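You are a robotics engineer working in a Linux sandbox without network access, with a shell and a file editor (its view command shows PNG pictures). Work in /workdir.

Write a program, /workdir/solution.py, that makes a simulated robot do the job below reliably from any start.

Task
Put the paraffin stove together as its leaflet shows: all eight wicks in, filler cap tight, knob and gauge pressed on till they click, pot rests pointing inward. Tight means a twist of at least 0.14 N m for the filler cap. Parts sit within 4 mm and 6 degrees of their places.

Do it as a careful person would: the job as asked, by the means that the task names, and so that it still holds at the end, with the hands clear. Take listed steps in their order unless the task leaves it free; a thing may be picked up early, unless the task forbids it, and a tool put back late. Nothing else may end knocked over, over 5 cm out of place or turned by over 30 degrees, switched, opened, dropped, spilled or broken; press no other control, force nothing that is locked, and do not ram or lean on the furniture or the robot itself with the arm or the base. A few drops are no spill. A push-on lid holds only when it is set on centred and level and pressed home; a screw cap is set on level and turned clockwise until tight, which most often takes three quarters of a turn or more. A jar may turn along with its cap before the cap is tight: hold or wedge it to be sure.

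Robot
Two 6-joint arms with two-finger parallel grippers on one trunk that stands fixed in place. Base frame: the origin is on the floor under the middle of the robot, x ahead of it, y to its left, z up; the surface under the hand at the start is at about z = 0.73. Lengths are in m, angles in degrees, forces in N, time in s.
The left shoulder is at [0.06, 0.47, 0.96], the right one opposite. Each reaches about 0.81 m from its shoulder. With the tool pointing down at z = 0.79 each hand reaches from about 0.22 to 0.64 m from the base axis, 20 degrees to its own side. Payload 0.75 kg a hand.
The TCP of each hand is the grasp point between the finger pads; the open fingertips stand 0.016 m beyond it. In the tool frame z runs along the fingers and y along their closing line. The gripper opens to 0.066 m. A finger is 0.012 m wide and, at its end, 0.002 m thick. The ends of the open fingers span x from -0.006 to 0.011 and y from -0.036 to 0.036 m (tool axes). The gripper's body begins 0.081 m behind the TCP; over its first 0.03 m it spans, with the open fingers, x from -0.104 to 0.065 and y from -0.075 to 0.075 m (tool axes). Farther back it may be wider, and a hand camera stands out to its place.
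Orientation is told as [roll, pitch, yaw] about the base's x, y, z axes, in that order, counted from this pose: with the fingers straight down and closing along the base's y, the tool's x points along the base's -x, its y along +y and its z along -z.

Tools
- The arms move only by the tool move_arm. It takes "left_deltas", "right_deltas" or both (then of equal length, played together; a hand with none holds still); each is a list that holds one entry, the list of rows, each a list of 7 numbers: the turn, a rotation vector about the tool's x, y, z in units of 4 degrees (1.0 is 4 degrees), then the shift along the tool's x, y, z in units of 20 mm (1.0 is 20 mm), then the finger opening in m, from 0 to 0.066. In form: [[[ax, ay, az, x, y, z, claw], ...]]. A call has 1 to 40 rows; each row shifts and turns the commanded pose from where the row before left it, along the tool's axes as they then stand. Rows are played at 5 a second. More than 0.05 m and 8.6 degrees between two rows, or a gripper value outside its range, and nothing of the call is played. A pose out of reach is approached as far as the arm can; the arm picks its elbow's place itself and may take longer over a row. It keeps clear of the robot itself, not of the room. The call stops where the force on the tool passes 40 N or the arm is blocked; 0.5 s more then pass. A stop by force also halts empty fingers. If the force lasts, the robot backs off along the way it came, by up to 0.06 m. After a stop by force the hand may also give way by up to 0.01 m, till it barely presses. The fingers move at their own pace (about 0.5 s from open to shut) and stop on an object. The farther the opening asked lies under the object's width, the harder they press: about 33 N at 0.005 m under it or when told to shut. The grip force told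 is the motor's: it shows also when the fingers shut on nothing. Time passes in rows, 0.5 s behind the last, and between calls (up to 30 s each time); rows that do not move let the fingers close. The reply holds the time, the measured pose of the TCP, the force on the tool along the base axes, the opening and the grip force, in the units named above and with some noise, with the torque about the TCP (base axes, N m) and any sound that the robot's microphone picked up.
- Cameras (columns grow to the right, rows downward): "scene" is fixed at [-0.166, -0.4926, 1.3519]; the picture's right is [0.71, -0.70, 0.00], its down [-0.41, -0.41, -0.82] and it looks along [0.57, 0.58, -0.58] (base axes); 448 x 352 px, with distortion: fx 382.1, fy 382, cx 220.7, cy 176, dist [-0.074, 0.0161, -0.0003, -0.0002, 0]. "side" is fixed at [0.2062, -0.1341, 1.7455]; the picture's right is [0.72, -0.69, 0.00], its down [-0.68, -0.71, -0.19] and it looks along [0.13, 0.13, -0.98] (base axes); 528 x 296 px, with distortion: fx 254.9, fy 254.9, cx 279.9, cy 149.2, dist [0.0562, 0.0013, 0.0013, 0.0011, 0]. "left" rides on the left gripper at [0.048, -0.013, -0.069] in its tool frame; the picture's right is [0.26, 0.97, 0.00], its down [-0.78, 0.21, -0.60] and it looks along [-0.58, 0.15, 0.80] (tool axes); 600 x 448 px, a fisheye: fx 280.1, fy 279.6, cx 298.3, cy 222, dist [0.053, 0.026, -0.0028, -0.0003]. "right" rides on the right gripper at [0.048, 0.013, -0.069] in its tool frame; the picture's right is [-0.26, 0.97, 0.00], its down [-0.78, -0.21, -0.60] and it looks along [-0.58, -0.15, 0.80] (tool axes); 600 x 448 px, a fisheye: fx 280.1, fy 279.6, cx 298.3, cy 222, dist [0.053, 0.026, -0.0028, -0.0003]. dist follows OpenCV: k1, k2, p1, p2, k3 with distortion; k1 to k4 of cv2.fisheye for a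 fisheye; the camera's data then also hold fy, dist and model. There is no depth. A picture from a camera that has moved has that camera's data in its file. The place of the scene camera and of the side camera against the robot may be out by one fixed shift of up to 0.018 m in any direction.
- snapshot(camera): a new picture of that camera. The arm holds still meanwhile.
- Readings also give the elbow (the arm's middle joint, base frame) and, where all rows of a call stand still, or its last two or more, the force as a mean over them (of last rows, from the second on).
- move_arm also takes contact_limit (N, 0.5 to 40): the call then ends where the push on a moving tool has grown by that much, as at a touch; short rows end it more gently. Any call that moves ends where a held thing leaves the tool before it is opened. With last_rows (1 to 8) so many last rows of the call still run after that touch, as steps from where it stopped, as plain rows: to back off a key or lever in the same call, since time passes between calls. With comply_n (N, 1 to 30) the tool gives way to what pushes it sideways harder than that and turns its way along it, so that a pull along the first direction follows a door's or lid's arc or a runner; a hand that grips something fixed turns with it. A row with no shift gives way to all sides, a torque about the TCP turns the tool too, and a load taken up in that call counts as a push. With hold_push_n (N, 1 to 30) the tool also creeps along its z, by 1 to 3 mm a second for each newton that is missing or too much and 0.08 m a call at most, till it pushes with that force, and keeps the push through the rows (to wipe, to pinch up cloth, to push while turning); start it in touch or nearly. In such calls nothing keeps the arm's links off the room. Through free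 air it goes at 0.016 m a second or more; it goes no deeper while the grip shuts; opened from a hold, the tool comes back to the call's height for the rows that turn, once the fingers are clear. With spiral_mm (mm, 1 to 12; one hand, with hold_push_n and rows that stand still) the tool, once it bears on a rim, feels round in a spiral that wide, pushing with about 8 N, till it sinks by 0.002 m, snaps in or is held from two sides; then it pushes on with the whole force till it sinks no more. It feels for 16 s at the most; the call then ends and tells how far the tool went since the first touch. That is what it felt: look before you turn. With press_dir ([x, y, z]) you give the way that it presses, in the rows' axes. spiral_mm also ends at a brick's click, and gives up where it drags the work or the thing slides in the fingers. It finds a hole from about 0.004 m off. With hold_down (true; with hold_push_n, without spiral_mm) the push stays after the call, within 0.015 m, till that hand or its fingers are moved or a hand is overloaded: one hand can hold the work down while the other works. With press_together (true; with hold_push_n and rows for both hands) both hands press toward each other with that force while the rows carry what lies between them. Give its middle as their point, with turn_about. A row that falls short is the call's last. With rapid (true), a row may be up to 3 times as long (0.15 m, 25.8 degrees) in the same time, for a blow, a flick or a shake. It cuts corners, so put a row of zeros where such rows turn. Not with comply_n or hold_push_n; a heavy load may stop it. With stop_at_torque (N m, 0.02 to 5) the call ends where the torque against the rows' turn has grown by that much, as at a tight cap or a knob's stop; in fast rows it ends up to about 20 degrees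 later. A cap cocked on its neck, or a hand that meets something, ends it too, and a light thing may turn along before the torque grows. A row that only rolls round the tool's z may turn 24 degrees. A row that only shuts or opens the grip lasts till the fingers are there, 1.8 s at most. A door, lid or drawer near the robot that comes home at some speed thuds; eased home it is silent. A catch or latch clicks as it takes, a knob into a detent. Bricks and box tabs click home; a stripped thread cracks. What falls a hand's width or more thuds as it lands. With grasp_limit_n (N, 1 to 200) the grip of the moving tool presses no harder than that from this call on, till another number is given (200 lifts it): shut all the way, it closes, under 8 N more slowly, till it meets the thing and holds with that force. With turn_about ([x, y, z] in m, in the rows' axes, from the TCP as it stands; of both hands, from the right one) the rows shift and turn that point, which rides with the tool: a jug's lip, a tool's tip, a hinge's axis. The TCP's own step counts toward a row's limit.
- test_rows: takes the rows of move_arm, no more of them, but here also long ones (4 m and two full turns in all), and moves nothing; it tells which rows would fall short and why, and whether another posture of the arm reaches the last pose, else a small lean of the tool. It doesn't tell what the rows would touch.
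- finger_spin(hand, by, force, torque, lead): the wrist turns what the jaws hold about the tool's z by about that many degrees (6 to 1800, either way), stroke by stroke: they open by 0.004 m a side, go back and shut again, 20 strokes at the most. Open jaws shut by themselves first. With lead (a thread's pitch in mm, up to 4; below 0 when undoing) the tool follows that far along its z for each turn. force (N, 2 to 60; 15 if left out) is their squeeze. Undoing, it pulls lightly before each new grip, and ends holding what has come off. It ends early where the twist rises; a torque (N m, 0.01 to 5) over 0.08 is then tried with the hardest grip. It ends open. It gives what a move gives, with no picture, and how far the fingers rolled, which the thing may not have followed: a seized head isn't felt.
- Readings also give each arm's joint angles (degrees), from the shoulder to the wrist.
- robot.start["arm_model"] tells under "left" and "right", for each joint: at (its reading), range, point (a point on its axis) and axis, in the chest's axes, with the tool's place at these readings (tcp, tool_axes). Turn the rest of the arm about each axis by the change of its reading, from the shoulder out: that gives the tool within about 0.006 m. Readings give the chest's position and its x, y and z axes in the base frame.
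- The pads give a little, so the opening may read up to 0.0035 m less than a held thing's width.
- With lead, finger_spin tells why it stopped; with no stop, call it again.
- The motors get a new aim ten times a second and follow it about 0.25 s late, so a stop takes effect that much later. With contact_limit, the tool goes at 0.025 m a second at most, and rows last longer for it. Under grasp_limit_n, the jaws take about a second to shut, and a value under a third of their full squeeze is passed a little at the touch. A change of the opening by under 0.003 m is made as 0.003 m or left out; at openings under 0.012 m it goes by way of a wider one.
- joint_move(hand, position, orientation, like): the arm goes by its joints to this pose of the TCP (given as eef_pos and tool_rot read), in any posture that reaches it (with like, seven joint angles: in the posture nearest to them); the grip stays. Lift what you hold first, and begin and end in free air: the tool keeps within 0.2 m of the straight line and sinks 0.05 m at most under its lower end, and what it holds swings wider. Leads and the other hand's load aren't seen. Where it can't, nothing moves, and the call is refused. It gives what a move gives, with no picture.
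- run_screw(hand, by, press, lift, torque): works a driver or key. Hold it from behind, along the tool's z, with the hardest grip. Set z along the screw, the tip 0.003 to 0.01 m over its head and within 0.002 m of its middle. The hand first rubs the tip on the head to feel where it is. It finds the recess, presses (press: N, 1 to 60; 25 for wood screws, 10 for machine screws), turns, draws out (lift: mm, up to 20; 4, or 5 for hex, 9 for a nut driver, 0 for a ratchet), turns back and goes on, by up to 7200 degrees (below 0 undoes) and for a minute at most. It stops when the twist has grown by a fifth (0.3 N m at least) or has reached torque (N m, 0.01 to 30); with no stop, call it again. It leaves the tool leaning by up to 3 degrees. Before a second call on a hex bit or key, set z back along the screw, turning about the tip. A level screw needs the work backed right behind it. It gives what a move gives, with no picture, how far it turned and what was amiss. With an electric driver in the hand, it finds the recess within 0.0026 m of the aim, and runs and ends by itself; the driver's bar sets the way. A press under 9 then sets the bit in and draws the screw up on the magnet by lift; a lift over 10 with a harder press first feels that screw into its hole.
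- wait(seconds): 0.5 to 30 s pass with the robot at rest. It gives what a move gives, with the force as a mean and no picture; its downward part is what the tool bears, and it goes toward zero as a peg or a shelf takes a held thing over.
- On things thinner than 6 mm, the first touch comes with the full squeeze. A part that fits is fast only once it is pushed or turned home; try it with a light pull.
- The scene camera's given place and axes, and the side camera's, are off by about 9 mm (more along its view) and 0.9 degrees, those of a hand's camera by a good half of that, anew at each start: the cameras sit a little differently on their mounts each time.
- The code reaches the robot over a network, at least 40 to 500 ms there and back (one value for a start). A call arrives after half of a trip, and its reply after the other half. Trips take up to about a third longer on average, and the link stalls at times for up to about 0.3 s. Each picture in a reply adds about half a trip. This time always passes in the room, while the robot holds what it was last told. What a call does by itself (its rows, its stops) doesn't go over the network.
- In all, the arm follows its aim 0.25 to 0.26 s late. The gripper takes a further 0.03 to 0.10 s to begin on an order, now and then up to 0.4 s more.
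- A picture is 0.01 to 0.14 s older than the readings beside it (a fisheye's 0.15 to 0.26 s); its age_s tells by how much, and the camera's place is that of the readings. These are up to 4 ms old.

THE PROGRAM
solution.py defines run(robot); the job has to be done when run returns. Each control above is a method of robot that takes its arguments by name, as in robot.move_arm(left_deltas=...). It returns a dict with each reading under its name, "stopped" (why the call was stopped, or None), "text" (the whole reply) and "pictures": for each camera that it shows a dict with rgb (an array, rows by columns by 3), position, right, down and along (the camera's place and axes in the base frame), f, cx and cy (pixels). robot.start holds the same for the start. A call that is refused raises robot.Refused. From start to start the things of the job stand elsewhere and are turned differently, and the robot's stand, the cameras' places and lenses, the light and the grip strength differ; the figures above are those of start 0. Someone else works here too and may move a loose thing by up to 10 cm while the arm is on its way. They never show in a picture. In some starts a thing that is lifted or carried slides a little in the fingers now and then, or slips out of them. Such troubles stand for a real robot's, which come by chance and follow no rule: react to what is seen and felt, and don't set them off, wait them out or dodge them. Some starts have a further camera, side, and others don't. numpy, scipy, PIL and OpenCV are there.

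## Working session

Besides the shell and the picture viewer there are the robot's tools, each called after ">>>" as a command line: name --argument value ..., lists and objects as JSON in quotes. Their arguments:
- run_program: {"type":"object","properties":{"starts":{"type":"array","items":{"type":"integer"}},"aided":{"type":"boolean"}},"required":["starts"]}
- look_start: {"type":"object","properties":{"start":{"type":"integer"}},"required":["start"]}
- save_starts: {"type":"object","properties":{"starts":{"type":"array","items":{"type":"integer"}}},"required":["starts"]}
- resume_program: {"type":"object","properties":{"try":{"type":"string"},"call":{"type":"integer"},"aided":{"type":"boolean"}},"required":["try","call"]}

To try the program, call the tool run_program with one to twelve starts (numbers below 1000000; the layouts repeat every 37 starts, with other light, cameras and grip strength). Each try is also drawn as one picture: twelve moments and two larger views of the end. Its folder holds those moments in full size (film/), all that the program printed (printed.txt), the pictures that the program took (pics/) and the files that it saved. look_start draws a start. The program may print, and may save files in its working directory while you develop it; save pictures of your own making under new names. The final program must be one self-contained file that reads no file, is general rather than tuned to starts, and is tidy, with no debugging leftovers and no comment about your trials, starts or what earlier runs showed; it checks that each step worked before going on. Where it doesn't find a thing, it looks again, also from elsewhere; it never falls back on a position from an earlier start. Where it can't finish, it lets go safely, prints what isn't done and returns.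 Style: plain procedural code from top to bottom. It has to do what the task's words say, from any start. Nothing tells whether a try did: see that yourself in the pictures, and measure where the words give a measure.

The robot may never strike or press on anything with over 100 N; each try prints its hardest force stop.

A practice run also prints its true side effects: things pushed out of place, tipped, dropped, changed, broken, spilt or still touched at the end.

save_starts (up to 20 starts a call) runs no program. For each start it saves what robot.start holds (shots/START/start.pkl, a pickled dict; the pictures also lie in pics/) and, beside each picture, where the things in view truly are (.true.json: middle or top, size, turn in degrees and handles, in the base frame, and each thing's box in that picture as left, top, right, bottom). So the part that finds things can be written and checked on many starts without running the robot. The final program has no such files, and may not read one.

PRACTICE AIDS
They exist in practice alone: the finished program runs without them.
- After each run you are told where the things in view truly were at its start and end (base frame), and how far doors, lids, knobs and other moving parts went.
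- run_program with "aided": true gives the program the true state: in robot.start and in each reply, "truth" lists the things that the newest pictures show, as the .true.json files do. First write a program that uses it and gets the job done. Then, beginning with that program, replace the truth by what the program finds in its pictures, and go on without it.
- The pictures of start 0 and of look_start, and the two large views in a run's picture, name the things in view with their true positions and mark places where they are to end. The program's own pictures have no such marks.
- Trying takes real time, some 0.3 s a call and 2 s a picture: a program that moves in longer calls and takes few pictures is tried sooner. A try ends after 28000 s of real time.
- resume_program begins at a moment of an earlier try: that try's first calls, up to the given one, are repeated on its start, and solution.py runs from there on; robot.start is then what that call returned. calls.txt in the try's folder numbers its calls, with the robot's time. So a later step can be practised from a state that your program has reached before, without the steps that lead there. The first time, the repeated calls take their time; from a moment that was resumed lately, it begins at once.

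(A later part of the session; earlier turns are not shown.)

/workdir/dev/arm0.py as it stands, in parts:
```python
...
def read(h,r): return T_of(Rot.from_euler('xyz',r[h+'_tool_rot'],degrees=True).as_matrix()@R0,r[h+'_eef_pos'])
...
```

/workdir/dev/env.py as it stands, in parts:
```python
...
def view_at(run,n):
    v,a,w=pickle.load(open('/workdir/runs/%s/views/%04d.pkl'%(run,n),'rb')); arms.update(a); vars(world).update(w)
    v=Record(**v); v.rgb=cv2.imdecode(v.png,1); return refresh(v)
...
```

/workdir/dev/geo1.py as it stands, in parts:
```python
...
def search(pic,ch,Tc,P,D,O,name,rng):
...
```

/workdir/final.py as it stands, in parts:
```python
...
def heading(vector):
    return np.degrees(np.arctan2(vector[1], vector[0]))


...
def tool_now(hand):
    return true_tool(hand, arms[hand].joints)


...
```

View /workdir/v/m.jpg

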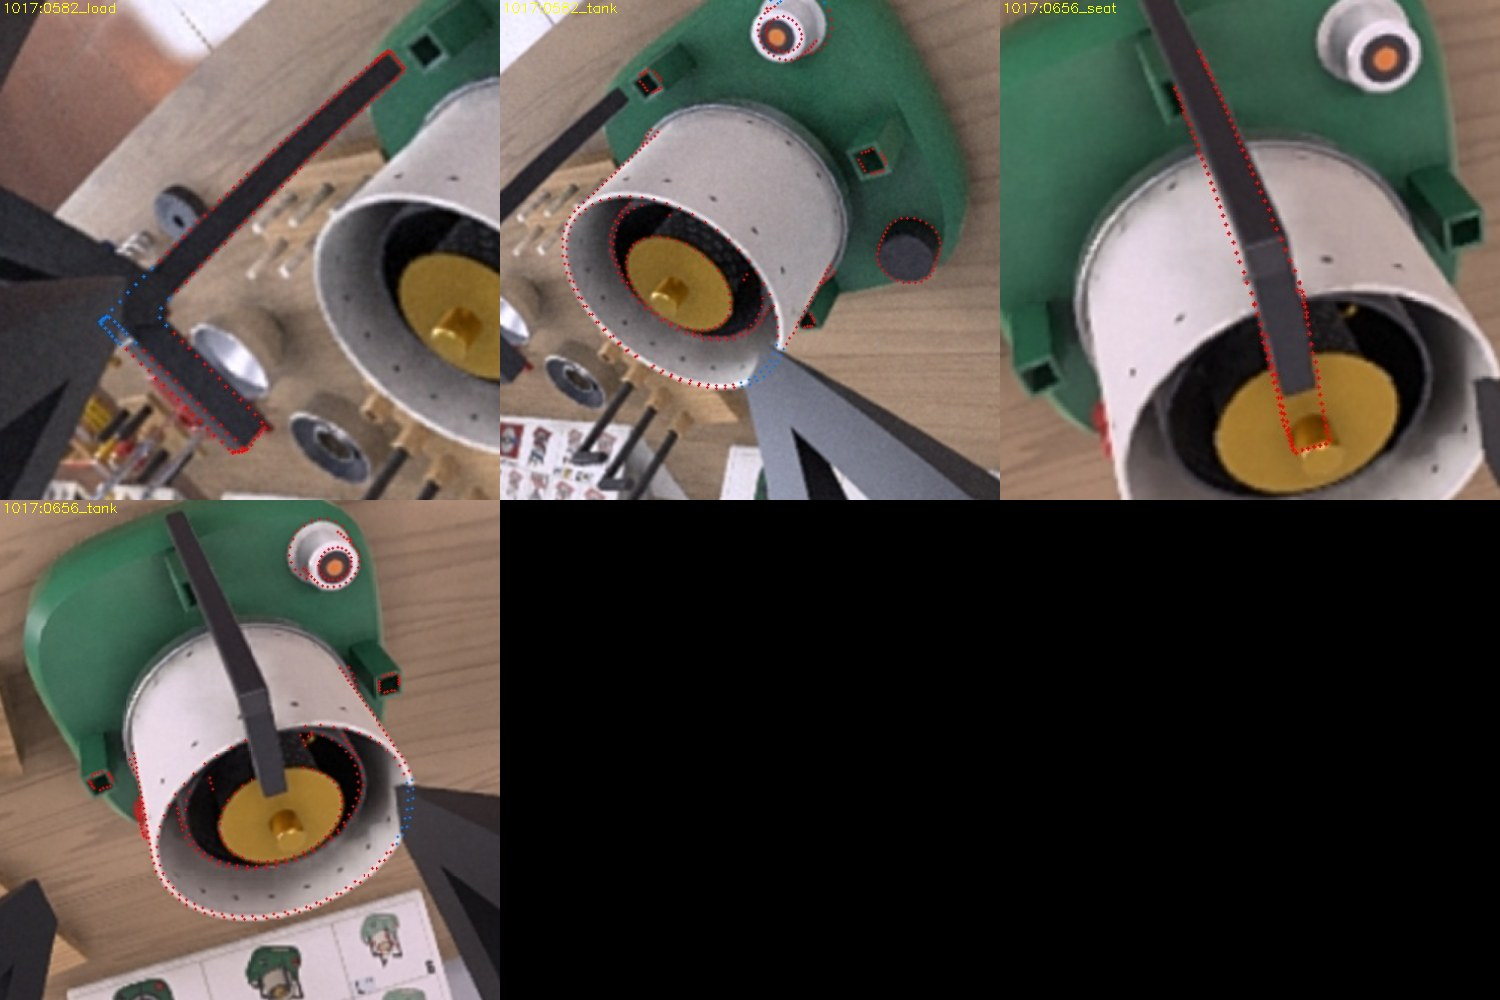

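```bash
cd /workdir && python3 - <<'E'
import re
t=open('runs/052_start1017/texts.txt').read().split('\n# ')
for b in t:
    n=int(re.match(r'#?\s*(\d+)',b).group(1))
    if 556<=n<=566 or 583<=n<=596:
        print(n, [x.split(': ')[1] for x in re.findall(r'left_(?:eef_pos|wrist_force|joint angles|tool_rot): [^\n]*',b)], re.findall(r'clock: [^\n]*',b))
    if n==586: print(b)
E
grep hop runs/052_start1017/log.txt | cut -c1-170; cat src/60_plan.py
```

```text
556 ['[0.3651, 0.2215, 1.0405]', '[-33.9, -33.5, -41.7]', '[-0.4, -0.6, -0.2]', '[18.5, -3.7, 0.0, 110.0, 48.8, 67.2, -51.0]'] ['clock: 1152.2']
557 ['[0.3651, 0.2215, 1.0405]', '[-33.9, -33.5, -41.7]', '[-0.1, 0.3, 0.6]', '[18.5, -3.7, 0.0, 110.0, 48.8, 67.2, -51.0]'] ['clock: 1153.9']
558 ['[0.3651, 0.2215, 1.0404]', '[-33.9, -33.5, -41.7]', '[-0.2, -0.4, 0.0]', '[18.5, -3.7, 0.0, 110.0, 48.8, 67.2, -51.0]'] ['clock: 1155.7']
559 ['[0.3651, 0.2215, 1.0404]', '[-33.9, -33.5, -41.7]', '[-0.8, -0.7, 0.2]', '[18.5, -3.7, 0.0, 110.0, 48.8, 67.2, -51.0]'] ['clock: 1157.3']
560 ['[0.3651, 0.2215, 1.0404]', '[-33.9, -33.5, -41.7]', '[-0.1, -0.1, -0.8]', '[18.5, -3.7, 0.0, 110.0, 48.8, 67.2, -51.0]'] ['clock: 1159.1']
561 ['[0.3651, 0.2215, 1.0404]', '[-33.9, -33.5, -41.7]', '[0.4, -0.2, -0.2]', '[18.5, -3.7, 0.0, 110.0, 48.8, 67.2, -51.0]'] ['clock: 1160.8']
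562 ['[0.3651, 0.2215, 1.0404]', '[-33.9, -33.5, -41.7]', '[0.0, -0.1, -0.2]', '[18.5, -3.7, 0.0, 110.0, 48.8, 67.2, -51.0]'] ['clock: 1162.5']
563 ['[0.3651, 0.2215, 1.0404]', '[-33.9, -33.5, -41.7]', '[-1.1, 0.7, -0.1]', '[18.5, -3.7, 0.0, 110.0, 48.8, 67.2, -51.0]'] ['clock: 1164.2']
564 ['[0.3651, 0.2215, 1.0404]', '[-33.9, -33.5, -41.7]', '[0.0, -0.1, -0.7]', '[18.5, -3.7, 0.0, 110.0, 48.8, 67.2, -51.0]'] ['clock: 1165.9']
565 ['[0.3651, 0.2215, 1.0404]', '[-33.9, -33.5, -41.7]', '[-0.3, -0.2, 0.6]', '[18.5, -3.7, 0.0, 110.0, 48.8, 67.2, -51.0]'] ['clock: 1167.6']
566 ['[0.3651, 0.2216, 1.0405]', '[-33.9, -33.5, -41.7]', '[0.2, -0.5, -0.4]', '[18.5, -3.7, 0.0, 110.0, 48.8, 67.2, -51.0]'] ['clock: 1169.3']
583 ['[0.3651, 0.2215, 1.0404]', '[-34.0, -33.5, -41.7]', '[-0.4, 0.8, 0.9]', '[18.5, -3.7, 0.0, 110.0, 48.8, 67.2, -51.0]'] ['clock: 1197.0']
584 ['[0.3651, 0.2215, 1.0404]', '[-34.0, -33.5, -41.7]', '[0.0, -0.5, -0.6]', '[18.5, -3.7, 0.0, 110.0, 48.8, 67.2, -51.0]'] ['clock: 1198.8']
585 ['[0.3651, 0.2215, 1.0404]', '[-34.0, -33.5, -41.7]', '[-0.9, 0.4, -0.2]', '[18.5, -3.7, 0.0, 110.0, 48.8, 67.2, -51.0]'] ['clock: 1200.5']
586 ['[0.3651, 0.2215, 1.0404]', '[-34.0, -33.5, -41.7]', '[0.2, 0.4, 0.7]', '[18.5, -3.7, 0.0, 110.0, 48.8, 67.2, -51.0]'] ['clock: 1202.3']
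586 move_arm {} clock: 1202.3
left_eef_pos: [0.3651, 0.2215, 1.0404]
left_tool_rot: [-34.0, -33.5, -41.7]
left_wrist_force: [0.2, 0.4, 0.7]
left_ft_torque: [0.0, -0.02, -0.02]
left_grip_width: 0.0655
left_grip_force: 0.1
left_joint angles: [18.5, -3.7, 0.0, 110.0, 48.8, 67.2, -51.0]
left_elbow: [0.098, 0.457, 1.2629]
right_eef_pos: [0.3459, 0.0876, 0.9739]
right_tool_rot: [6.9, -48.0, -6.6]
right_wrist_force: [0.6, 3.3, -0.9]
right_ft_torque: [0.05, -0.02, 0.06]
right_grip_width: 0.0092
right_grip_force: 32.8
right_joint angles: [76.0, 49.8, 0.0, 40.6, -47.2, 77.4, 85.2]
right_elbow: [0.1249, -0.21, 1.108]
right joints allow a turn about the tool's z of: [90.0, -260.0]
chest position: [0.0001, -0.0001, 0.9599]
chest axes: [[1.0, 0.0, 0.0], [0.0, 1.0, 0.0], [0.0, 0.0, 1.0]]
587 ['[0.3651, 0.2215, 1.0404]', '[-34.0, -33.5, -41.7]', '[-0.6, -0.4, -1.2]', '[18.5, -3.7, 0.0, 110.0, 48.8, 67.2, -51.0]'] ['clock: 1204.0']
588 ['[0.3651, 0.2215, 1.0404]', '[-34.0, -33.5, -41.7]', '[0.8, 0.6, -0.8]', '[18.5, -3.7, 0.0, 110.0, 48.8, 67.2, -51.0]'] ['clock: 1205.8']
589 ['[0.3651, 0.2215, 1.0404]', '[-34.0, -33.5, -41.7]', '[-0.5, -0.3, 0.4]', '[18.5, -3.7, 0.0, 110.0, 48.8, 67.2, -51.0]'] ['clock: 1207.4']
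590 ['[0.3651, 0.2215, 1.0404]', '[-34.0, -33.5, -41.7]', '[0.4, 0.1, 0.0]', '[18.5, -3.6, 0.0, 110.0, 48.8, 67.2, -51.0]'] ['clock: 1209.1']
591 ['[0.3651, 0.2215, 1.0404]', '[-34.0, -33.5, -41.7]', '[-0.2, -0.8, -0.9]', '[18.5, -3.6, 0.0, 110.0, 48.8, 67.2, -51.0]'] ['clock: 1210.8']
592 ['[0.3651, 0.2215, 1.0404]', '[-34.0, -33.5, -41.7]', '[0.8, -0.4, -0.7]', '[18.5, -3.6, 0.0, 110.0, 48.8, 67.2, -51.0]'] ['clock: 1212.6']
593 ['[0.3651, 0.2215, 1.0404]', '[-34.0, -33.5, -41.7]', '[-0.3, -0.9, 0.5]', '[18.5, -3.6, 0.0, 110.0, 48.8, 67.2, -51.0]'] ['clock: 1214.3']
594 ['[0.3651, 0.2215, 1.0404]', '[-34.0, -33.5, -41.7]', '[-0.7, -0.3, -0.6]', '[18.5, -3.6, 0.0, 110.0, 48.8, 67.2, -51.0]'] ['clock: 1216.0']
595 ['[0.3651, 0.2215, 1.0404]', '[-34.0, -33.5, -41.7]', '[0.6, 0.5, -0.7]', '[18.5, -3.6, 0.0, 110.0, 48.8, 67.2, -51.0]'] ['clock: 1217.7']
596 ['[0.3651, 0.2215, 1.0404]', '[-34.0, -33.5, -41.7]', '[-0.4, -0.2, -0.5]', '[18.5, -3.6, 0.0, 110.0, 48.8, 67.2, -51.0]'] ['clock: 1219.4']
  59 hop outer sleeve left cost 4.0 [ 0.    -0.043  0.061] lean 0 from [0.497 0.247] to [0.494 0.314] goal [0.494 0.314]
  77 hop inner sleeve left cost 4.0 [0.    0.    0.058] lean 0 from [0.33  0.134] to [0.404 0.394] goal [0.404 0.394]
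  94 hop knob left cost 4.8 [0.    0.    0.011] lean 10 from [0.349 0.065] to [0.324 0.444] goal [0.324 0.444]
 111 hop gauge left cost 4.1 [0.    0.    0.011] lean 0 from [0.402 0.134] to [0.494 0.424] goal [0.494 0.424]
 166 hop cap left cost 4.6 [0.    0.    0.009] lean 0 from [0.327 0.335] to [0.459 0.175] goal [0.459 0.175]
 267 hop gauge left cost 4.1 [0.    0.    0.011] lean 0 from [0.495 0.424] to [0.359 0.163] goal [0.359 0.163]
 301 hop knob left cost 6.4 [0.    0.    0.011] lean 20 from [0.324 0.444] to [0.506 0.038] goal [0.506 0.038]
 333 hop inner sleeve left cost 4.0 [0.    0.    0.058] lean 0 from [0.404 0.393] to [0.432 0.1  ] goal [0.432 0.1  ]
 358 hop outer sleeve left cost 4.1 [0.    0.043 0.061] lean 0 from [0.494 0.314] to [0.432 0.101] goal [0.432 0.101]
 381 hop heat shield left cost 4.3 [ 0.    -0.059  0.076] lean 10 from [0.661 0.267] to [0.432 0.102] goal [0.432 0.102]
 403 hop flame spreader left cost 4.0 [0.    0.    0.019] lean 0 from [0.372 0.262] to [0.432 0.102] goal [0.432 0.102]
 447 hop flame spreader left cost 4.8 [0.   0.   0.02] lean 10 from [0.388 0.25 ] to [0.432 0.102] goal [0.432 0.102]
 483 hop pot rest right cost 12.5 [0.002 0.    0.134] lean 50 from [ 0.58  -0.189] to [0.348 0.096] goal [0.426 0.186]
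 696 hop pot rest left cost 4.0 [0.002 0.    0.134] lean 0 from [0.328 0.094] to [0.425 0.186] goal [0.425 0.186]
 761 hop pot rest left cost 4.4 [0.002 0.    0.134] lean 10 from [0.329 0.15 ] to [0.427 0.186] goal [0.427 0.186]


# ---------------------------------------------------------------- choosing how to hold a part
# A station is a place where a part can stand: its pose there, how deep it sits in its hole, and how high it must rise.

PINCH = np.array([0.0036, 0, 0.012])
GRASPS = {"cap": (0.009, 0.0326), "gauge": (0.011, 0.026), "knob": (0.011, 0.028), "wick": (0.0545, 0.008),
          "inner sleeve": (0.058, 0.051), "outer sleeve": (0.061, 0.0025), "heat shield": (0.076, 0.0025),
          "flame spreader": (0.0195, 0.013)}


def hold_at(point, bearing, lean, width, cost=0.0, roll=0.0):
    """A way to hold something: the tool's pose in that thing's frame."""
    axes = leaning(bearing, lean, roll)
    return Record(tool=pose(axes, point - axes @ PINCH), point=np.array(point), width=width,
                  opening=min(width + (0.012 if width > 0.005 else 0.009), OPEN), cost=cost + (abs(lean) / 25) ** 1.5 - min(lean, 0) / 20)


def holds(part):
    kind = part.kind
    if kind == "pot rest":
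        flat = [hold_at([0, -0.003 * np.sign(bearing), height], bearing, lean, 0.009, 40 * (0.113 - height) - (lean / 25) ** 1.5 + lean / 45)
                for height, bearing, lean in grid([0.113, 0.075, 0.035], [0, 90, -90], [45, 60, 68, 76, 90, 105, 120, 135]) if lying(part.pose)]
        sides = [(0.113, lean) for lean in (45, 52, 60, 68)] + [(0.098, 40), (0.086, 35)]
        return ([hold_at([0.002, 0, 0.134], bearing, lean, 0.01) for bearing in (0, 180) for lean in range(-30, 61, 10)]
                + [hold_at([0, 0, height], bearing, lean, 0.009, 5 * (height < 0.1)) for bearing in (90, -90) for height, lean in sides] + flat)
    height, width = GRASPS[kind]
    walls = [side * (SHAPES[kind].radius - width / 2) for side in (-1, 1)] if width < 0.005 else [0]
    ways = [(lean, 0) for lean in range(-20, 51, 10)] + [way for way in grid([42, 50, 58, 75, 90, 110], [0, 180]) if lying(part.pose)]
    return [hold_at([0, wall, height], 0, lean, width, roll=roll) for wall in walls for lean, roll in ways]


def rough_holds(part):
    """Holds from above anywhere on a fallen pot rest, which serve only to move it."""
    members = ([pose(place=(0, 0, height)) for height in (0.012, 0.04, 0.08, 0.113)]
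               + [pose(turn("y", 90), (out, 0, 0.143)) for out in (0.025, 0.04)])
    tools = [member @ pose(axes, 0.003 * unit(axes[:, 2] * [-1, -1, 0]) - axes @ PINCH) for member in members
             for way in grid(range(0, 360, 90), range(15, 166, 15), [0, 180]) for axes in [leaning(*way)]]
    return [Record(tool=tool, width=0.0095, opening=0.021, cost=2 * (1 + down) + 10 * length(apply(tool, PINCH) - SPINE[12]))
            for tool in tools for down in [(part.pose @ tool)[2, 2]] if down < -0.4]


def strain(joints, margin=True):
    """What it costs to work with the arm stretched or a joint near its stop; infinite where it can't."""
    if joints is None or joints[2] < (31 if margin else 17):
        return np.inf
    near_stop = np.maximum(10 - np.minimum(joints - JOINT_LOW, JOINT_HIGH - joints), 0)
    return ((max(55 - joints[2], 0) / 15) ** 2 + near_stop.sum() / 8 + 5 * max(near_stop.max() - 8.5, 0) + (joints[5] / 130) ** 4
            + (max(35 - joints[4], 0) / 10) ** 2)


def best_stance(hand, kind, hold, station, rows, margin=True):
    """The cheapest turn of a part at a station for a hold: its cost and the part's pose."""
    options = []
    if length(station.pose[:2, 3] - SHOULDER[hand][:2]) > 0.82:
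        return np.inf, None
    for spin in [0] if kind == "pot rest" else range(0, 360, 15 if margin else 5):
        frame = station.pose @ pose(turn("z", spin))
        tool = frame @ hold.tool
        joints = joints_for(hand, tool)
        if strain(joints, margin) < np.inf:
            path = [joints] + [joints_for(hand, other) for other in
                               (backed(tool, 0.018), backed(tool, 0.045), shifted(tool, z=station.rise + 0.015))]
            strains = [strain(joints, margin) for joints in path]
            if max(strains) < np.inf and np.ptp([joints[5] for joints in path]) < 90:
                options.append((max(strains[0], 0.7 * max(strains)), frame, path))
    best = (np.inf, None)
    rows = rows[gaps(with_radius([station.pose[:3, 3]]), rows)[0] < 0.3]
    for cost, frame, path in sorted(options, key=lambda each: each[0]):
        if cost >= best[0] - 0.1:
            break
        own = np.concatenate([rows, part_solids(kind, frame)]) if margin else rows
        for joints, others in zip(path, (own, own, own, rows)):
            gap = clearance(hand, joints, hold.opening, others)
            cost += np.inf if gap < (0.0015 if margin else -0.003) else 0.3 * max(0.004 - gap, 0) / 0.001
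            if cost >= best[0]:
                break
        else:
            best = cost, frame
    return best


def plan_ways(part, stations):
    """For each station, the cost of taking a part there, if need be by way of the others, and the first hop of that way.

    A low part is best held upright at its seat, since a leaning hand's camera does not see over the burner.
    """
    stations, rows = [station_of(part)] + stations, solids(part)
    grips = [(hand, number, hold) for hand in HANDS for number, hold in enumerate(holds(part))]
    tight = stations[0] if lying(part.pose) or part.cramped else None
    low = part.kind in ("cap", "gauge", "knob")
    costs = np.array([[best_stance(hand, part.kind, hold, station, rows, station is not tight)[0] + hold.cost / 2
                       + (low and station.on_tank) * hold.cost ** 3 + 3 * part.mishaps.count((hand, number, station.on_tank))
                       for hand, number, hold in grips] for station in stations])
    pairs = costs[:, None] + costs
    totals, previous = dijkstra(pairs.min(axis=2) + 4, indices=0, return_predecessors=True)
    ways = []
    for end, goal in enumerate(stations[1:], 1):
        first = end
        while previous[first] > 0:
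            first = previous[first]
        hand, number, hold = grips[pairs[0, first].argmin()]
        ways.append(Record(cost=totals[end], goal=goal, station=stations[first], hand=hand, number=number, hold=hold))
    return ways
```

```bash
cd /workdir && python3 - <<'E'
import re
t=open('runs/052_start1017/texts.txt').read().split('\n# ')
for b in t:
    n=int(re.match(r'#?\s*(\d+)',b).group(1))
    if 553<=n<=573 or 583<=n<=601:
        print(n, [x.split(': ')[1] for x in re.findall(r'right_(?:eef_pos|wrist_force|joint angles|tool_rot): [^\n]*',b)])
E
python3 - <<'E'
import glob,re
import numpy as np
# how often does a lowering go UP by >2.5 mm in one step; per hop kind
import collections
c=collections.Counter(); tot=collections.Counter()
for f in sorted(glob.glob('/workdir/runs/05[02]_start*/log.txt')):
    prev=None; hop=None; bad=0
    for l in open(f):
        if ' hop ' in l: hop=l.strip(); prev=None
        m=re.search(r'step \[([^\]]*)\]',l)
        if m:
            z=float(m.group(1).split()[2])
            if prev is not None and z-prev>2.5: print(f.split('/')[3],l.split()[0],'%.1f'%(z-prev),hop[:70])
            prev=z
        else: prev=None
E
```

```text
553 ['[0.3491, 0.087, 0.9835]', '[7.2, -45.6, -6.3]', '[-1.8, -6.8, -2.2]', '[75.1, 49.6, 0.0, 37.9, -44.1, 78.5, 82.0]']
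554 ['[0.3483, 0.0869, 0.9776]', '[6.3, -46.0, -5.3]', '[1.0, 1.8, -0.8]', '[75.3, 49.6, 0.0, 39.1, -44.7, 77.9, 82.3]']
555 ['[0.3471, 0.087, 0.9683]', '[4.9, -45.9, -3.5]', '[1.1, 4.6, -0.6]', '[75.4, 49.6, 0.0, 40.8, -44.7, 76.8, 82.3]']
556 ['[0.3469, 0.0877, 0.9683]', '[5.7, -45.9, -4.3]', '[1.4, 6.0, -1.4]', '[75.4, 49.5, 0.0, 41.0, -44.7, 76.5, 83.0]']
557 ['[0.3467, 0.0873, 0.967]', '[6.1, -45.8, -4.9]', '[3.2, 11.7, -0.4]', '[75.4, 49.4, 0.0, 41.4, -44.7, 76.4, 83.6]']
558 ['[0.3473, 0.0865, 0.9646]', '[6.8, -46.0, -6.0]', '[3.4, 11.3, -0.2]', '[75.4, 49.4, 0.0, 42.1, -45.2, 76.1, 84.8]']
559 ['[0.3472, 0.0859, 0.9646]', '[6.4, -46.1, -5.5]', '[3.0, 11.4, -0.9]', '[75.4, 49.1, 0.0, 42.6, -45.2, 75.8, 84.7]']
560 ['[0.3467, 0.0862, 0.9651]', '[6.5, -46.1, -5.4]', '[0.0, -3.1, -3.5]', '[75.4, 49.0, 0.0, 42.7, -45.2, 75.8, 84.7]']
561 ['[0.3467, 0.0866, 0.9663]', '[6.7, -46.1, -5.6]', '[0.5, 0.6, -2.4]', '[75.4, 49.0, 0.0, 42.5, -45.2, 75.8, 84.7]']
562 ['[0.3468, 0.0866, 0.9671]', '[6.8, -46.1, -5.6]', '[0.6, 0.6, -1.5]', '[75.4, 49.0, 0.0, 42.5, -45.2, 75.8, 84.7]']
563 ['[0.3464, 0.0874, 0.9713]', '[7.3, -46.1, -6.0]', '[-0.2, -0.8, -1.7]', '[75.4, 48.9, 0.0, 41.7, -45.0, 76.2, 84.3]']
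564 ['[0.3465, 0.0873, 0.9715]', '[7.3, -46.1, -6.1]', '[0.8, -0.5, -2.3]', '[75.4, 48.9, 0.0, 41.6, -45.0, 76.2, 84.3]']
565 ['[0.3467, 0.0867, 0.971]', '[6.9, -46.1, -5.8]', '[1.1, 5.0, 1.3]', '[75.4, 48.9, 0.0, 41.7, -45.1, 76.4, 84.2]']
566 ['[0.3466, 0.0859, 0.9685]', '[6.3, -46.0, -5.3]', '[0.8, 2.9, -0.7]', '[75.4, 48.9, 0.0, 42.1, -45.1, 76.3, 84.1]']
567 ['[0.3466, 0.0855, 0.9675]', '[6.1, -46.0, -5.2]', '[-0.2, -2.8, -2.1]', '[75.4, 48.9, 0.0, 42.3, -45.1, 76.3, 84.1]']
568 ['[0.3467, 0.0867, 0.9665]', '[6.3, -46.1, -4.9]', '[-0.6, -2.2, -0.6]', '[75.4, 49.0, 0.0, 42.5, -45.1, 75.7, 84.1]']
569 ['[0.3473, 0.0873, 0.9663]', '[6.5, -46.1, -4.9]', '[1.0, 2.3, 0.1]', '[75.4, 49.0, 0.0, 42.6, -45.1, 75.5, 84.1]']
570 ['[0.3477, 0.087, 0.9643]', '[6.4, -46.3, -4.8]', '[0.5, 8.3, 3.8]', '[75.4, 49.0, 0.0, 43.1, -45.5, 75.1, 84.5]']
571 ['[0.3479, 0.0865, 0.9643]', '[6.8, -46.5, -5.5]', '[0.8, 4.6, 3.9]', '[75.4, 48.9, 0.0, 43.2, -45.7, 75.2, 85.1]']
572 ['[0.3483, 0.0849, 0.9642]', '[7.5, -46.6, -6.9]', '[1.3, 3.5, 4.8]', '[75.4, 48.8, 0.0, 43.6, -46.0, 75.3, 86.3]']
573 ['[0.347, 0.085, 0.964]', '[7.6, -47.1, -7.2]', '[1.6, 8.1, 7.2]', '[75.6, 48.8, 0.0, 43.9, -46.6, 75.3, 86.9]']
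583 ['[0.3464, 0.0889, 0.9734]', '[6.8, -47.5, -6.4]', '[1.6, 7.2, -0.9]', '[75.9, 50.3, 0.0, 39.3, -46.5, 77.8, 84.4]']
584 ['[0.3462, 0.0877, 0.9687]', '[6.0, -48.0, -5.4]', '[2.9, 12.3, -0.2]', '[76.0, 50.0, 0.0, 41.1, -47.2, 77.0, 84.9]']
585 ['[0.3459, 0.0873, 0.9672]', '[5.9, -48.0, -5.4]', '[2.8, 11.7, -0.7]', '[76.0, 49.8, 0.0, 41.7, -47.3, 76.8, 85.2]']
586 ['[0.3459, 0.0876, 0.9739]', '[6.9, -48.0, -6.6]', '[0.6, 3.3, -0.9]', '[76.0, 49.8, 0.0, 40.6, -47.2, 77.4, 85.2]']
587 ['[0.3454, 0.0864, 0.9706]', '[6.5, -47.9, -6.4]', '[2.5, 10.4, 0.0]', '[76.0, 49.7, 0.0, 41.2, -47.2, 77.3, 85.5]']
588 ['[0.3455, 0.0873, 0.9717]', '[6.7, -48.0, -6.3]', '[1.1, 3.5, -1.2]', '[76.1, 49.7, 0.0, 41.1, -47.2, 77.1, 85.3]']
589 ['[0.3459, 0.0883, 0.9714]', '[6.9, -48.0, -6.2]', '[2.2, 9.4, -0.7]', '[76.0, 49.7, 0.0, 41.2, -47.2, 76.8, 85.3]']
590 ['[0.3456, 0.0873, 0.9686]', '[6.3, -48.0, -5.8]', '[2.2, 7.2, -0.1]', '[76.0, 49.6, 0.0, 41.8, -47.3, 76.7, 85.4]']
591 ['[0.3456, 0.0871, 0.9685]', '[6.3, -48.0, -5.8]', '[-0.1, 2.0, -1.5]', '[76.0, 49.6, 0.0, 41.9, -47.3, 76.7, 85.5]']
592 ['[0.3458, 0.0874, 0.9688]', '[6.4, -48.0, -5.8]', '[0.4, 5.7, 0.5]', '[76.0, 49.6, 0.0, 41.9, -47.3, 76.5, 85.4]']
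593 ['[0.346, 0.0875, 0.969]', '[6.6, -48.0, -5.9]', '[0.8, 4.1, -1.0]', '[76.0, 49.5, 0.0, 41.9, -47.3, 76.5, 85.5]']
594 ['[0.3463, 0.0868, 0.9686]', '[6.5, -48.1, -6.1]', '[-0.5, -3.4, -1.6]', '[76.0, 49.5, 0.0, 42.1, -47.4, 76.6, 85.7]']
595 ['[0.3463, 0.0864, 0.9666]', '[6.7, -48.1, -6.4]', '[1.7, 6.9, 0.0]', '[76.0, 49.5, 0.0, 42.5, -47.5, 76.3, 86.3]']
596 ['[0.3465, 0.086, 0.9679]', '[7.0, -48.0, -6.9]', '[-0.9, -4.0, -2.4]', '[76.0, 49.5, 0.0, 42.2, -47.4, 76.6, 86.3]']
597 ['[0.3466, 0.0861, 0.968]', '[7.4, -48.0, -7.4]', '[0.1, 1.5, 0.2]', '[76.0, 49.5, 0.0, 42.2, -47.4, 76.6, 86.7]']
598 ['[0.3465, 0.0863, 0.9676]', '[7.7, -47.9, -7.7]', '[0.5, 5.1, 0.8]', '[76.0, 49.5, 0.0, 42.3, -47.4, 76.4, 87.0]']
599 ['[0.3465, 0.0864, 0.9638]', '[7.2, -48.4, -7.0]', '[2.0, 9.5, 4.6]', '[76.1, 49.4, 0.0, 43.4, -48.1, 75.7, 87.4]']
600 ['[0.3471, 0.0855, 0.9634]', '[7.8, -48.8, -7.8]', '[1.4, 8.7, 5.1]', '[76.1, 49.2, 0.0, 44.0, -48.6, 75.5, 88.3]']
601 ['[0.3465, 0.0832, 0.9634]', '[9.1, -48.5, -9.9]', '[0.9, 8.2, 7.6]', '[76.1, 48.7, 0.0, 44.9, -48.6, 75.6, 90.0]']
050_start70 1560 3.0 1535 hop pot rest right cost 9.0 [0.002 0.    0.134] lean 60 from [ 0.
052_start1017 520 2.7 483 hop pot rest right cost 12.5 [0.002 0.    0.134] lean 50 from [ 0.
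052_start1017 537 3.1 483 hop pot rest right cost 12.5 [0.002 0.    0.134] lean 50 from [ 0.
052_start1017 540 2.7 483 hop pot rest right cost 12.5 [0.002 0.    0.134] lean 50 from [ 0.
052_start1017 542 6.1 483 hop pot rest right cost 12.5 [0.002 0.    0.134] lean 50 from [ 0.
052_start1017 563 4.2 483 hop pot rest right cost 12.5 [0.002 0.    0.134] lean 50 from [ 0.
052_start1017 586 6.8 483 hop pot rest right cost 12.5 [0.002 0.    0.134] lean 50 from [ 0.
052_start1017 626 5.1 483 hop pot rest right cost 12.5 [0.002 0.    0.134] lean 50 from [ 0.
052_start111 872 3.4 835 hop pot rest right cost 6.3 [0.002 0.    0.134] lean 30 from [ 0.5
052_start118 772 4.3 745 hop pot rest right cost 9.0 [0.002 0.    0.134] lean 20 from [ 0.5
052_start148 846 3.0 802 hop pot rest right cost 6.9 [0.002 0.    0.134] lean 30 from [ 0.5
```

```bash
cd /workdir && python3 - <<'E'
import glob,re
import numpy as np, collections
n=collections.Counter()
for f in sorted(glob.glob('/workdir/runs/04[4-9]_start*/log.txt')+glob.glob('/workdir/runs/05*_start*/log.txt')):
    hop=None
    for l in open(f):
        if ' hop ' in l: hop=l.strip(); kind=re.search(r'hop (.*?) (left|right)',l).group(1); n[kind]+=1
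        m=re.search(r'lowered in \d+ \[([^\]]*)\] mouth ([\d.]+)',l)
        if m:
            z=float(m.group(1).split()[2]); mouth=float(m.group(2))
            if mouth>0 and z<mouth-5 and z>max(mouth-min(mouth/2,12)-8*(kind=='pot rest'),0)-0.0: print(f.split('/')[3],l.strip()[:80],'|',hop[:45])
print(n)
E
```

```text
045_start47 370    lowered in 7 [ 4.4 -0.3 38.3] mouth 44.0 [10.5 12.8 10.3] | 336 hop wick right cost 5.7 [0.    0.    0.05
045_start47 376    lowered in 3 [ 2.2  1.1 37.9] mouth 44.0 [ 3.9  6.6 10.6] | 336 hop wick right cost 5.7 [0.    0.    0.05
045_start47 849    lowered in 8 [ 0.8  1.  11.5] mouth 20.0 [0.  1.5 6.4] | 581 hop wick right cost 4.3 [0.    0.    0.05
045_start47 887    lowered in 14 [ 2.3  0.4 13.5] mouth 20.0 [3.1 2.2 9.1] | 581 hop wick right cost 4.3 [0.    0.    0.05
045_start47 900    lowered in 10 [ 0.8 -0.  13.7] mouth 20.0 [-1.8 -1.8  6. ] | 581 hop wick right cost 4.3 [0.    0.    0.05
045_start47 918    lowered in 15 [ 0.9  0.2 13.5] mouth 20.0 [-0.1  0.3  6.9] | 581 hop wick right cost 4.3 [0.    0.    0.05
048_start67 459    lowered in 13 [-0.2  0.  36.8] mouth 44.0 [-4.   3.4  9.2] | 430 hop wick left cost 5.5 [0.    0.    0.054
048_start67 473    lowered in 11 [-0.5 -0.2 37.1] mouth 44.0 [-3.8  2.6  6.7] | 430 hop wick left cost 5.5 [0.    0.    0.054
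051_start1005 792    lowered in 12 [ 0.6  0.2 19. ] mouth 28.0 [1.9 2.  7.6] | 745 hop pot rest right cost 11.4 [0.002 0.   
052_start1017 801    lowered in 16 [ 0.3 -1.8 26.1] mouth 39.0 [-0.2 -3.2  9.9] | 761 hop pot rest left cost 4.4 [0.002 0.    0
052_start1017 825    lowered in 13 [ 0.9 -1.4 25.6] mouth 39.0 [ 1.4 -2.9  8.8] | 761 hop pot rest left cost 4.4 [0.002 0.    0
Counter({'wick': 396, 'pot rest': 380, 'inner sleeve': 120, 'knob': 113, 'flame spreader': 110, 'cap': 106, 'gauge': 98, 'outer sleeve': 91, 'heat shield': 70})
```

```bash
cd /workdir && python3 - <<'E'
import sys; sys.path.insert(0,'dev')
from env import *
for n in (759,770,783,810,834):
    try: v=view_at('052_start1017',n)
    except Exception as e: print(n,e); continue
    print(n,'tank believed',world.tank[:2,3],heading(world.tank[:,0]))
    for t in v.truth:
        if t['name'] in('stove tank','heat shield') or (t['name']=='pot rest' and t['centre'][1]>0): print('   ',t['name'],np.round(t['centre'],4),t.get('yaw'),t['tilt'],t['size'])
    a=arms['left']
    if a.load: f=tool_now('left')@a.held; print('   load',f[:3,3]*1000,heading(f[:,0]),f[:3,2])
print(SOCKETS, POST, BAR)
E
```

```text
759 tank believed [0.43 0.1 ] 94.48734488469844
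    stove tank [0.43 0.1  0.78] 95.0 0 [0.204, 0.204, 0.1]
    heat shield [0.43 0.1  0.87] 43.0 0 [0.121, 0.121, 0.088]
    pot rest [0.37 0.13 0.85] 148.0 18 [0.055, 0.01, 0.148]
770 tank believed [0.43 0.1 ] 94.48734488469844
    stove tank [0.43 0.1  0.78] 95.0 0 [0.204, 0.204, 0.1]
    heat shield [0.43 0.1  0.87] 43.0 0 [0.121, 0.121, 0.088]
    pot rest [0.37 0.13 0.85] 148.0 18 [0.055, 0.01, 0.148]
783 tank believed [0.43 0.1 ] 94.48734488469844
    stove tank [0.43 0.1  0.78] 95.0 0 [0.204, 0.204, 0.1]
    heat shield [0.43 0.1  0.87] 43.0 0 [0.121, 0.121, 0.088]
    pot rest [0.43 0.16 0.93] 94.0 0 [0.055, 0.01, 0.148]
   load [427.82 185.32 851.38] -85.44712915457836 [-0. -0.  1.]
810 tank believed [0.43 0.1 ] 93.77182165650147
    stove tank [0.43 0.1  0.78] 95.0 0 [0.204, 0.204, 0.1]
    heat shield [0.43 0.1  0.87] 43.0 0 [0.121, 0.121, 0.088]
    pot rest [0.43 0.16 0.92] 95.0 1 [0.055, 0.01, 0.148]
   load [427.77 184.16 849.42] -85.521913279895 [0. 0. 1.]
834 tank believed [0.43 0.1 ] 93.78381843874385
    stove tank [0.42 0.13 0.78] 90.0 0 [0.204, 0.204, 0.1]
    heat shield [0.42 0.13 0.87] 36.0 0 [0.121, 0.121, 0.088]
    pot rest [0.43 0.17 0.92] 95.0 8 [0.055, 0.01, 0.148]
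   load [427.47 186.41 849.49] -85.82139935819632 [-0.  0.  1.]
[array([0.08, 0.  , 0.1 ]), array([0.  , 0.08, 0.1 ]), array([-0.08,  0.  ,  0.1 ]), array([-0.  , -0.08,  0.1 ])] [[-0.   -0.    0.  ]
 [ 0.    0.    0.15]] [[ 0.   -0.    0.14]
 [ 0.05  0.    0.15]]
```

```bash
cd /workdir && cat src/45_survey.py src/30_calib.py
```

```text
# ---------------------------------------------------------------- looking round

SURVEY = [(0.52, 0.30, 12), (0.42, 0.30, 0), (0.29, 0.28, 0), (0.29, 0.04, 0), (0.39, 0.05, 8), (0.46, 0.08, 20)]
WORKSPACE = ([0.47, 0.0], [0.26, 0.42])
TABLE_TOP = ([0.5, 0.0], [0.3, 0.85])


def survey_poses(hand, roll):
    return [pose(leaning(0, lean, SIDE[hand] * roll / 3), [x, -SIDE[hand] * y, 1.02]) for x, y, lean in SURVEY]


def viewing_pose(hand, point, distance, roll, swing, lean):
    """A reachable pose, well above the table, with a point in the free part of the picture; or None."""
    bearing = heading(point - SHOULDER[hand])
    for share, farther, more in grid([1, 0.6, 0.2], [0, 0.04, 0.09, 0.14], np.arange(0, 60 - lean, 3)):
        axes = turn("z", bearing + share * swing) @ turn("y", -lean - more) @ turn("z", -share * swing) @ DOWN @ turn("z", roll)
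        tool = pose(axes, point - axes @ ((distance + farther) * np.array([-0.2, 0, 0.98]) + arms[hand].mount[:3, 3]))
        joints = joints_for(hand, tool)
        if joints is not None and joints[2] > 32 and tool[2, 3] > 0.95 and tool[0, 3] < 0.56:
            return tool
    return None


def glance(hand, tool):
    """Takes a picture from a pose high above everything."""
    follow(hand, [joints_for(hand, tool)], grip=OPEN)
    return snap(hand)


def learn_camera(hand):
    """Finds a camera's place on its hand, and its rough colours, from the fingers against the wall."""
    arm = arms[hand]
    for lean in (50, 60, 40):
        views = [glance(hand, pose(leaning(0, lean), [0.42, -SIDE[hand] * 0.25, 1.08]))]
        set_grip(hand, 0.04)
        views.append(snap(hand))
        arm.grey = 0.6 * np.median(views[0].rgb[views[0].free > 0], axis=0)
        if fit_fingers(hand, [refresh(view) for view in views]):
            return
    raise Trouble("the %s camera does not make out its fingers" % hand)


def calibrate(roll):
    """Looks over the table and round the tank with each hand, and fits the arms to what was seen. Returns the views."""
    views, sights = [], []
    follow("right", [joints_for("right", home("right"))])
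    for hand in HANDS:
        learn_camera(hand)
        views += [glance(hand, tool) for tool in survey_poses(hand, roll)]
        sights += sight_tank([view for view in views if view.hand == hand], [0.52, 0.05], 0.24)
        if not sights:
            raise Trouble("the tank is not in sight")
        middle = at_height(np.median([(view.camera @ view.sight.pose)[:3, 3] for view in sights], axis=0), TABLE + 0.1)
        tools = [viewing_pose(hand, middle, 0.24, *way) for way in ((-120, 0, 6), (-50, 60, 20), (0, 0, 30), (50, -60, 20), (120, 0, 6))]
        close = [glance(hand, tool) for tool in tools if tool is not None]
        views, sights = views + close, sights + sight_tank(close, middle, 0.08)
        follow(hand, [joints_for(hand, home(hand))])
    adjust_arms(sights)
    for hand in HANDS:
        arms[hand].grey = plate_grey([refresh(view) for view in sights if view.hand == hand])
    sights = [view for view in views if measure_tank(refresh(view), world.tank, [1, 1, 1, 0.003, 0.003, 0.003])]
    misses = adjust_arms(sights)
    LOG("calibration", misses.round(1), *[(arm.offset, arm.shift * 1000) for arm in arms.values()])  #dev
    if min(sum(view.hand == hand and miss < 5 for view, miss in zip(sights, misses)) for hand in HANDS) < 5:
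        raise Trouble("the views of the tank disagree")
    return [refresh(view) for view in views]


def look_round(roll):
    """Views of the whole table and of the wanted part's place; with a roll, more of them and with the hands turned by it."""
    views, places = [], [top_of(part.kind, part.pose) for part in [world.wanted] if part]
    for hand in HANDS:
        points = [*places, *grid([0.36, 0.58] if roll else [], [-SIDE[hand] * 0.24, -SIDE[hand] * 0.06], [TABLE + 0.03])]
        for tool in survey_poses(hand, roll) + [viewing_pose(hand, point, 0.3, SIDE[hand] * roll, 0, 0) for point in points]:
            if tool is not None:
                travel(hand, tool, OPEN)
                views.append(snap(hand))
    return views


def look_aside():
    """Views of the table to the left and to the right of the stove's parts."""
    views = []
    for hand in HANDS:
        for x, y, lean in ((0.3, 0.52, 0), (0.42, 0.5, 0), (0.52, 0.52, 15), (0.45, 0.64, 8), (0.3, 0.64, 0)):
            travel(hand, pose(leaning(0, lean), [x, -SIDE[hand] * y, 1.06]), OPEN)
            views.append(snap(hand))
    return views


def at_rest(station, frame):
    """How a part that was set upright into a station comes to lean there."""
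    return pivoted(frame, turn("y", station.tilt), [0, 0, station.depth / 2])


def by_posts(rack, views):
    """The bars of the pot rests also fit a rack that is turned round or one hole further on; their dark posts decide."""
    posts = np.concatenate([RACKS["pot rest"].holes + [0.003, 0, height] for height in (0.05, 0.07, 0.09)])
    ways = [rack @ pose(turn("z", yaw), (x, y, 0)) for yaw, x in ((0, 0), (180, 0.062)) for y in (0, -0.042, 0.042)]
    return min(ways, key=lambda way: sum(colour_at(views, apply(way, [post]))[0] for post in posts))


def find_parts(views):
    """Notes where each part and the two racks stand."""
    loose = {kind: spot_round(kind, views, *WORKSPACE) for kind in SHAPES if kind != "wick"}
    racks = {kind: spot_rack(kind, views, *WORKSPACE, range(0, 180, 3), rack.holes) for kind, rack in RACKS.items()}
    LOG("racks", [round(float(match), 2) for match, _ in racks.values()])  #dev
    missing = [kind for kind, frame in loose.items() if frame is None] + [kind for kind, (match, _) in racks.items() if match < 0.2]
    if missing:
        raise Trouble("not in sight: " + ", ".join(missing))
    world.racks = {"wick": racks["wick"][1], "pot rest": by_posts(racks["pot rest"][1], views)}
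    world.holes = [Record(kind=kind, pose=world.racks[kind] @ pose(turn("z", spin), place), place=place, depth=rack.depth, rise=rack.rise,
                          tilt=rack.tilt, play=0.0008, on_tank=False, misses=0)
                   for kind, spins in (("wick", [0]), ("pot rest", [0, 90, 180, 270]))
                   for rack in [RACKS[kind]] for spin in spins for place in rack.holes]
    standing = ([(kind, frame, None) for kind, frame in loose.items()]
                + [(hole.kind, at_rest(hole, hole.pose), hole) for hole in world.holes[:12]])
    world.parts = [Record(kind=kind, pose=frame, hole=hole, held=False, fitted=False, fallen=False, cramped=False, goal=None, mishaps=[])
                   for kind, frame, hole in standing]
    map_room(views)


def map_room(views):
    """Notes how far the parts spread, and fences off the leaflet behind them and other people's things at both sides."""
    skin = np.concatenate([apply(part.pose, corners_of(part.kind)) for part in world.parts])
    world.low, world.high = skin[:, :2].min(axis=0), skin[:, :2].max(axis=0)
    world.back = max(world.high[0] + 0.025, world.tank[0, 3] + 0.16)
    xs, ys, bare = np.arange(world.low[0], world.back - 0.05, CELL), world.high[1] + np.arange(0.04, 0.2, CELL), 0
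    for low, high in ((-0.15, 0), (0.06, 0.12)):
        patch = grid(xs[:100:5], world.high[1] + np.linspace(low, high, 10), [TABLE])
        colour = colour_at([view for view in views if view.hand == "left"], patch)
        bare = bare + mean_likeness(views, (colour, (1.2, 0.2, 0.25)), xs, ys, TABLE)
    left, right = ys[(ndimage.median_filter(bare, 7) < 0.45).any(axis=0)].min(initial=ys[-1]), world.low[1] - 0.05
    world.spots = grid(xs[::5], np.arange(world.low[1], left, 0.01), [TABLE])
    world.fences = [solid(pose(place=(x, y, TABLE)), 0, height, 0, (1, 1))
                    for x, y, height in ((world.back + 1, 0, 0.3), (0, left + 1, 0.065), (0, right - 1, 0.08), (0, right - 1.12, 0.16))]

# ---------------------------------------------------------------- the tank
# Its frame has the origin on the table under its middle.

TUBES = [0.034 * turn("z", 22.5 + 45 * k)[:, 0] + [0, 0, 0.1] for k in range(8)]
SOCKETS = [0.084 * turn("z", 90 * k)[:, 0] + [0, 0, 0.095] for k in range(4)]
NECK = np.array([0.068, -0.068, 0.070])
KNOB_SPINDLE = np.array([-0.068, -0.068, 0.068])
GAUGE_SPINDLE = np.array([0.068, 0.068, 0.068])
DECK, PLATE, RIM = 0.056, 0.0923, 0.099


def at_height(point, height):
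    return np.array([point[0], point[1], height])


def behind(points, eye, radius, bottom, top, bore=0.0):
    """Which points an upright cylinder or tube round the origin hides from the eye."""
    rays = eye - points
    first, last = (np.clip((level - points[:, 2]) / np.maximum(rays[:, 2], 1e-6), 0, 1) for level in (bottom, top))
    nearest = np.clip(-(points * rays)[:, :2].sum(axis=1) / (length(rays[:, :2]) ** 2 + 1e-12), first, last)
    radii = [length((points + share[:, None] * rays)[:, :2]) for share in (nearest, first, last)]
    return (last > first) & (radii[0] < radius) & (np.maximum(*radii[1:]) >= bore)


def tank_outline(eye, view):
    """The edges of the tank that show from a place in its frame."""
    facing = heading(eye)
    hidden = np.degrees(np.arccos(min(1, 0.066 / length(eye[:2])))) + 6
    edges = [arc([0, 0, 0.0981], 0.0643, "any", 60, facing + hidden, facing + 360 - hidden),
             arc([0, 0, 0.0993], 0.0193, "light", 12, facing + 110, facing + 250), arc(at_height(NECK, 0.0696), 0.0093, "dark", 20),
             arc(at_height(KNOB_SPINDLE, 0.0556), 0.017, "red", 24), arc(at_height(GAUGE_SPINDLE, 0.0556), 0.017, "light", 24)]
    edges += [arc(at_height(tube, 0.0982), 0.0043, "dark", 12) for tube in TUBES]
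    for socket in SOCKETS:
        for k in range(4):
            out, along = turn("z", 90 * k).T[:2]
            edges.append(line(socket + 0.0057 * out - 0.004 * along, socket + 0.0057 * out + 0.004 * along, out, "dark", 4))
    outline = np.concatenate(edges)
    outline = outline[unit(eye - outline[:, :3])[:, 2] > 0.17]
    return outline[~behind(outline[:, :3], eye, 0.063, 0.088, RIM) | (outline[:, 2] > 0.09)]


def spot_tubes(view, middle, half):
    """How well the ring of brass tubes shows in a view within half of a place, and its rough pose."""
    xs, ys = axes_round(middle, half + 0.045)
    brass, seen = from_above(view, likeness(view.colour, "brass"), xs, ys, TABLE + 0.097)
    brass, found = brass * (seen > 0), []
    for yaw in range(0, 45, 5):
        ring = np.array(TUBES) @ turn("z", yaw).T
        match = filtered(brass, stamp(ring, 0.007)) - filtered(brass, stamp(ring @ turn("z", 22.5), 0.004))
        score, place = peaks(match, xs, ys)[0]
        found.append((score, pose(turn("z", yaw), place)))
    return max(found, key=lambda each: each[0])


def redness(view, tank):
    disc = arc(at_height(KNOB_SPINDLE, DECK), 0.012, "red", 24)[:, :3]
    return sample(likeness(view.colour, "red"), pixels_of(view, apply(tank, disc))).mean()


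def sight_tank(views, middle, half):
    """Notes in each view that shows the bare tank how it stands against the camera; returns these views."""
    spotted = [(view, frame) for view in views for score, frame in [spot_tubes(view, middle, half)] if score > 0.25]
    if not spotted:
        return []

    def turned(frame, yaw):
        return frame @ pose(turn("z", 45 * round((yaw - heading(frame[:, 0])) / 45)))

    yaw = max(range(0, 360, 15), key=lambda yaw: sum(redness(view, turned(frame, yaw)) for view, frame in spotted))
    return [view for view, frame in spotted if measure_tank(view, turned(frame, yaw), [5, 5, 5, 0.01, 0.01, 0.015])]


def measure_tank(view, guess, spread):
    fit = fit_outline([view], tank_outline, guess, spread)
    view.sight = Record(pose=inverse(view.camera) @ fit.pose, told=fit.told)
    view.fit = fit  #dev
    return fit.share > 0.6 and fit.count > 100


# ---------------------------------------------------------------- calibration

def finger_outline(eye, view):
    edges = []
    for side in (-1, 1):
        for start, end, outward, count, least in FINGER_LINES:
            if 1000 * (view.width / 2 - side * eye[1]) > least:
                edges.append(line(*on_finger([start, end], view.width, side), np.multiply(outward, [1, side, 1]), "dark", count))
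    return np.concatenate(edges)


def fit_fingers(hand, views):
    """Finds how the camera sits on the hand from the outline of the fingers; tells whether that worked."""
    arm = arms[hand]
    for view in views:
        view.camera, view.free = arm.mount, np.ones_like(view.free)
    steps = np.arange(-0.018, 0.0181, 0.002)
    start = best_of(views, finger_outline, [pose(place=shift) for shift in grid(steps, steps, steps)])
    fit = fit_outline(views, finger_outline, np.eye(4), [0.8] * 3 + [0.007] * 3, (10, 8, 6, 4, 3, 2, 1.5), start)
    if fit.share > 0.6:
        arm.mount = inverse(fit.pose) @ arm.mount
        arm.fingers = Record(pose=inverse(arm.mount), told=fit.told)
    return fit.share > 0.6


def whitened(sight, predicted, floor):
    """The miss between a measured pose and a predicted one, in units of what the measurement can tell."""
    doubt = 4 * np.linalg.inv(sight.told) + np.diag(np.square(floor))
    return np.linalg.solve(np.linalg.cholesky(doubt), to_vector(inverse(sight.pose) @ predicted))


def adjust_arms(views):
    """Finds each arm's joint offsets, its place and its camera's mount from sights of the tank. Returns their misses."""
    mounts = {hand: inverse(arm.fingers.pose) for hand, arm in arms.items()}
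    spread = [1, 0.5, 0.5, 2.5, 3, 4, 0.006, 0.006, 0.006]

    def misses(values):
        world.tank = pose(turn("z", values[0]), [*values[1:3], TABLE])
        rest = []
        for (hand, arm), part in zip(arms.items(), values[3:].reshape(2, 15)):
            arm.offset, arm.shift, arm.mount = part[:6], part[6:9], from_vector(part[9:]) @ mounts[hand]
            rest += [part[:9] / spread, whitened(arm.fingers, inverse(arm.mount), [0.15] * 3 + [0.0002] * 3)]
        sights = [whitened(view.sight, inverse(true_tool(view.hand, view.joints) @ arms[view.hand].mount) @ world.tank,
                           [0.08] * 3 + [0.00015] * 3) for view in views]
        return np.concatenate(sights + rest)

    first = views[-1].camera @ views[-1].sight.pose
    values = np.r_[heading(first[:, 0]), first[:2, 3], np.zeros(30)]
    scale = np.r_[1, 0.005, 0.005, np.tile(np.r_[spread, [0.3] * 3, [0.001] * 3], 2)]
    for loss in ("soft_l1", "cauchy"):
        values = least_squares(misses, values, x_scale=scale, loss=loss, f_scale=2, max_nfev=25).x
    return length(misses(values)[:6 * len(views)].reshape(-1, 6))


def plate_grey(views):
    """The colour of the tank's grey plate to a camera."""
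    ring = apply(world.tank, arc([0, 0, PLATE], 0.049, "any", 60)[:, :3])
    return np.median([colour for view in views for pixels in [pixels_of(view, ring)]
                      for colour in sample(view.rgb, pixels)[sample(view.free, pixels) > 0.5]], axis=0)
```

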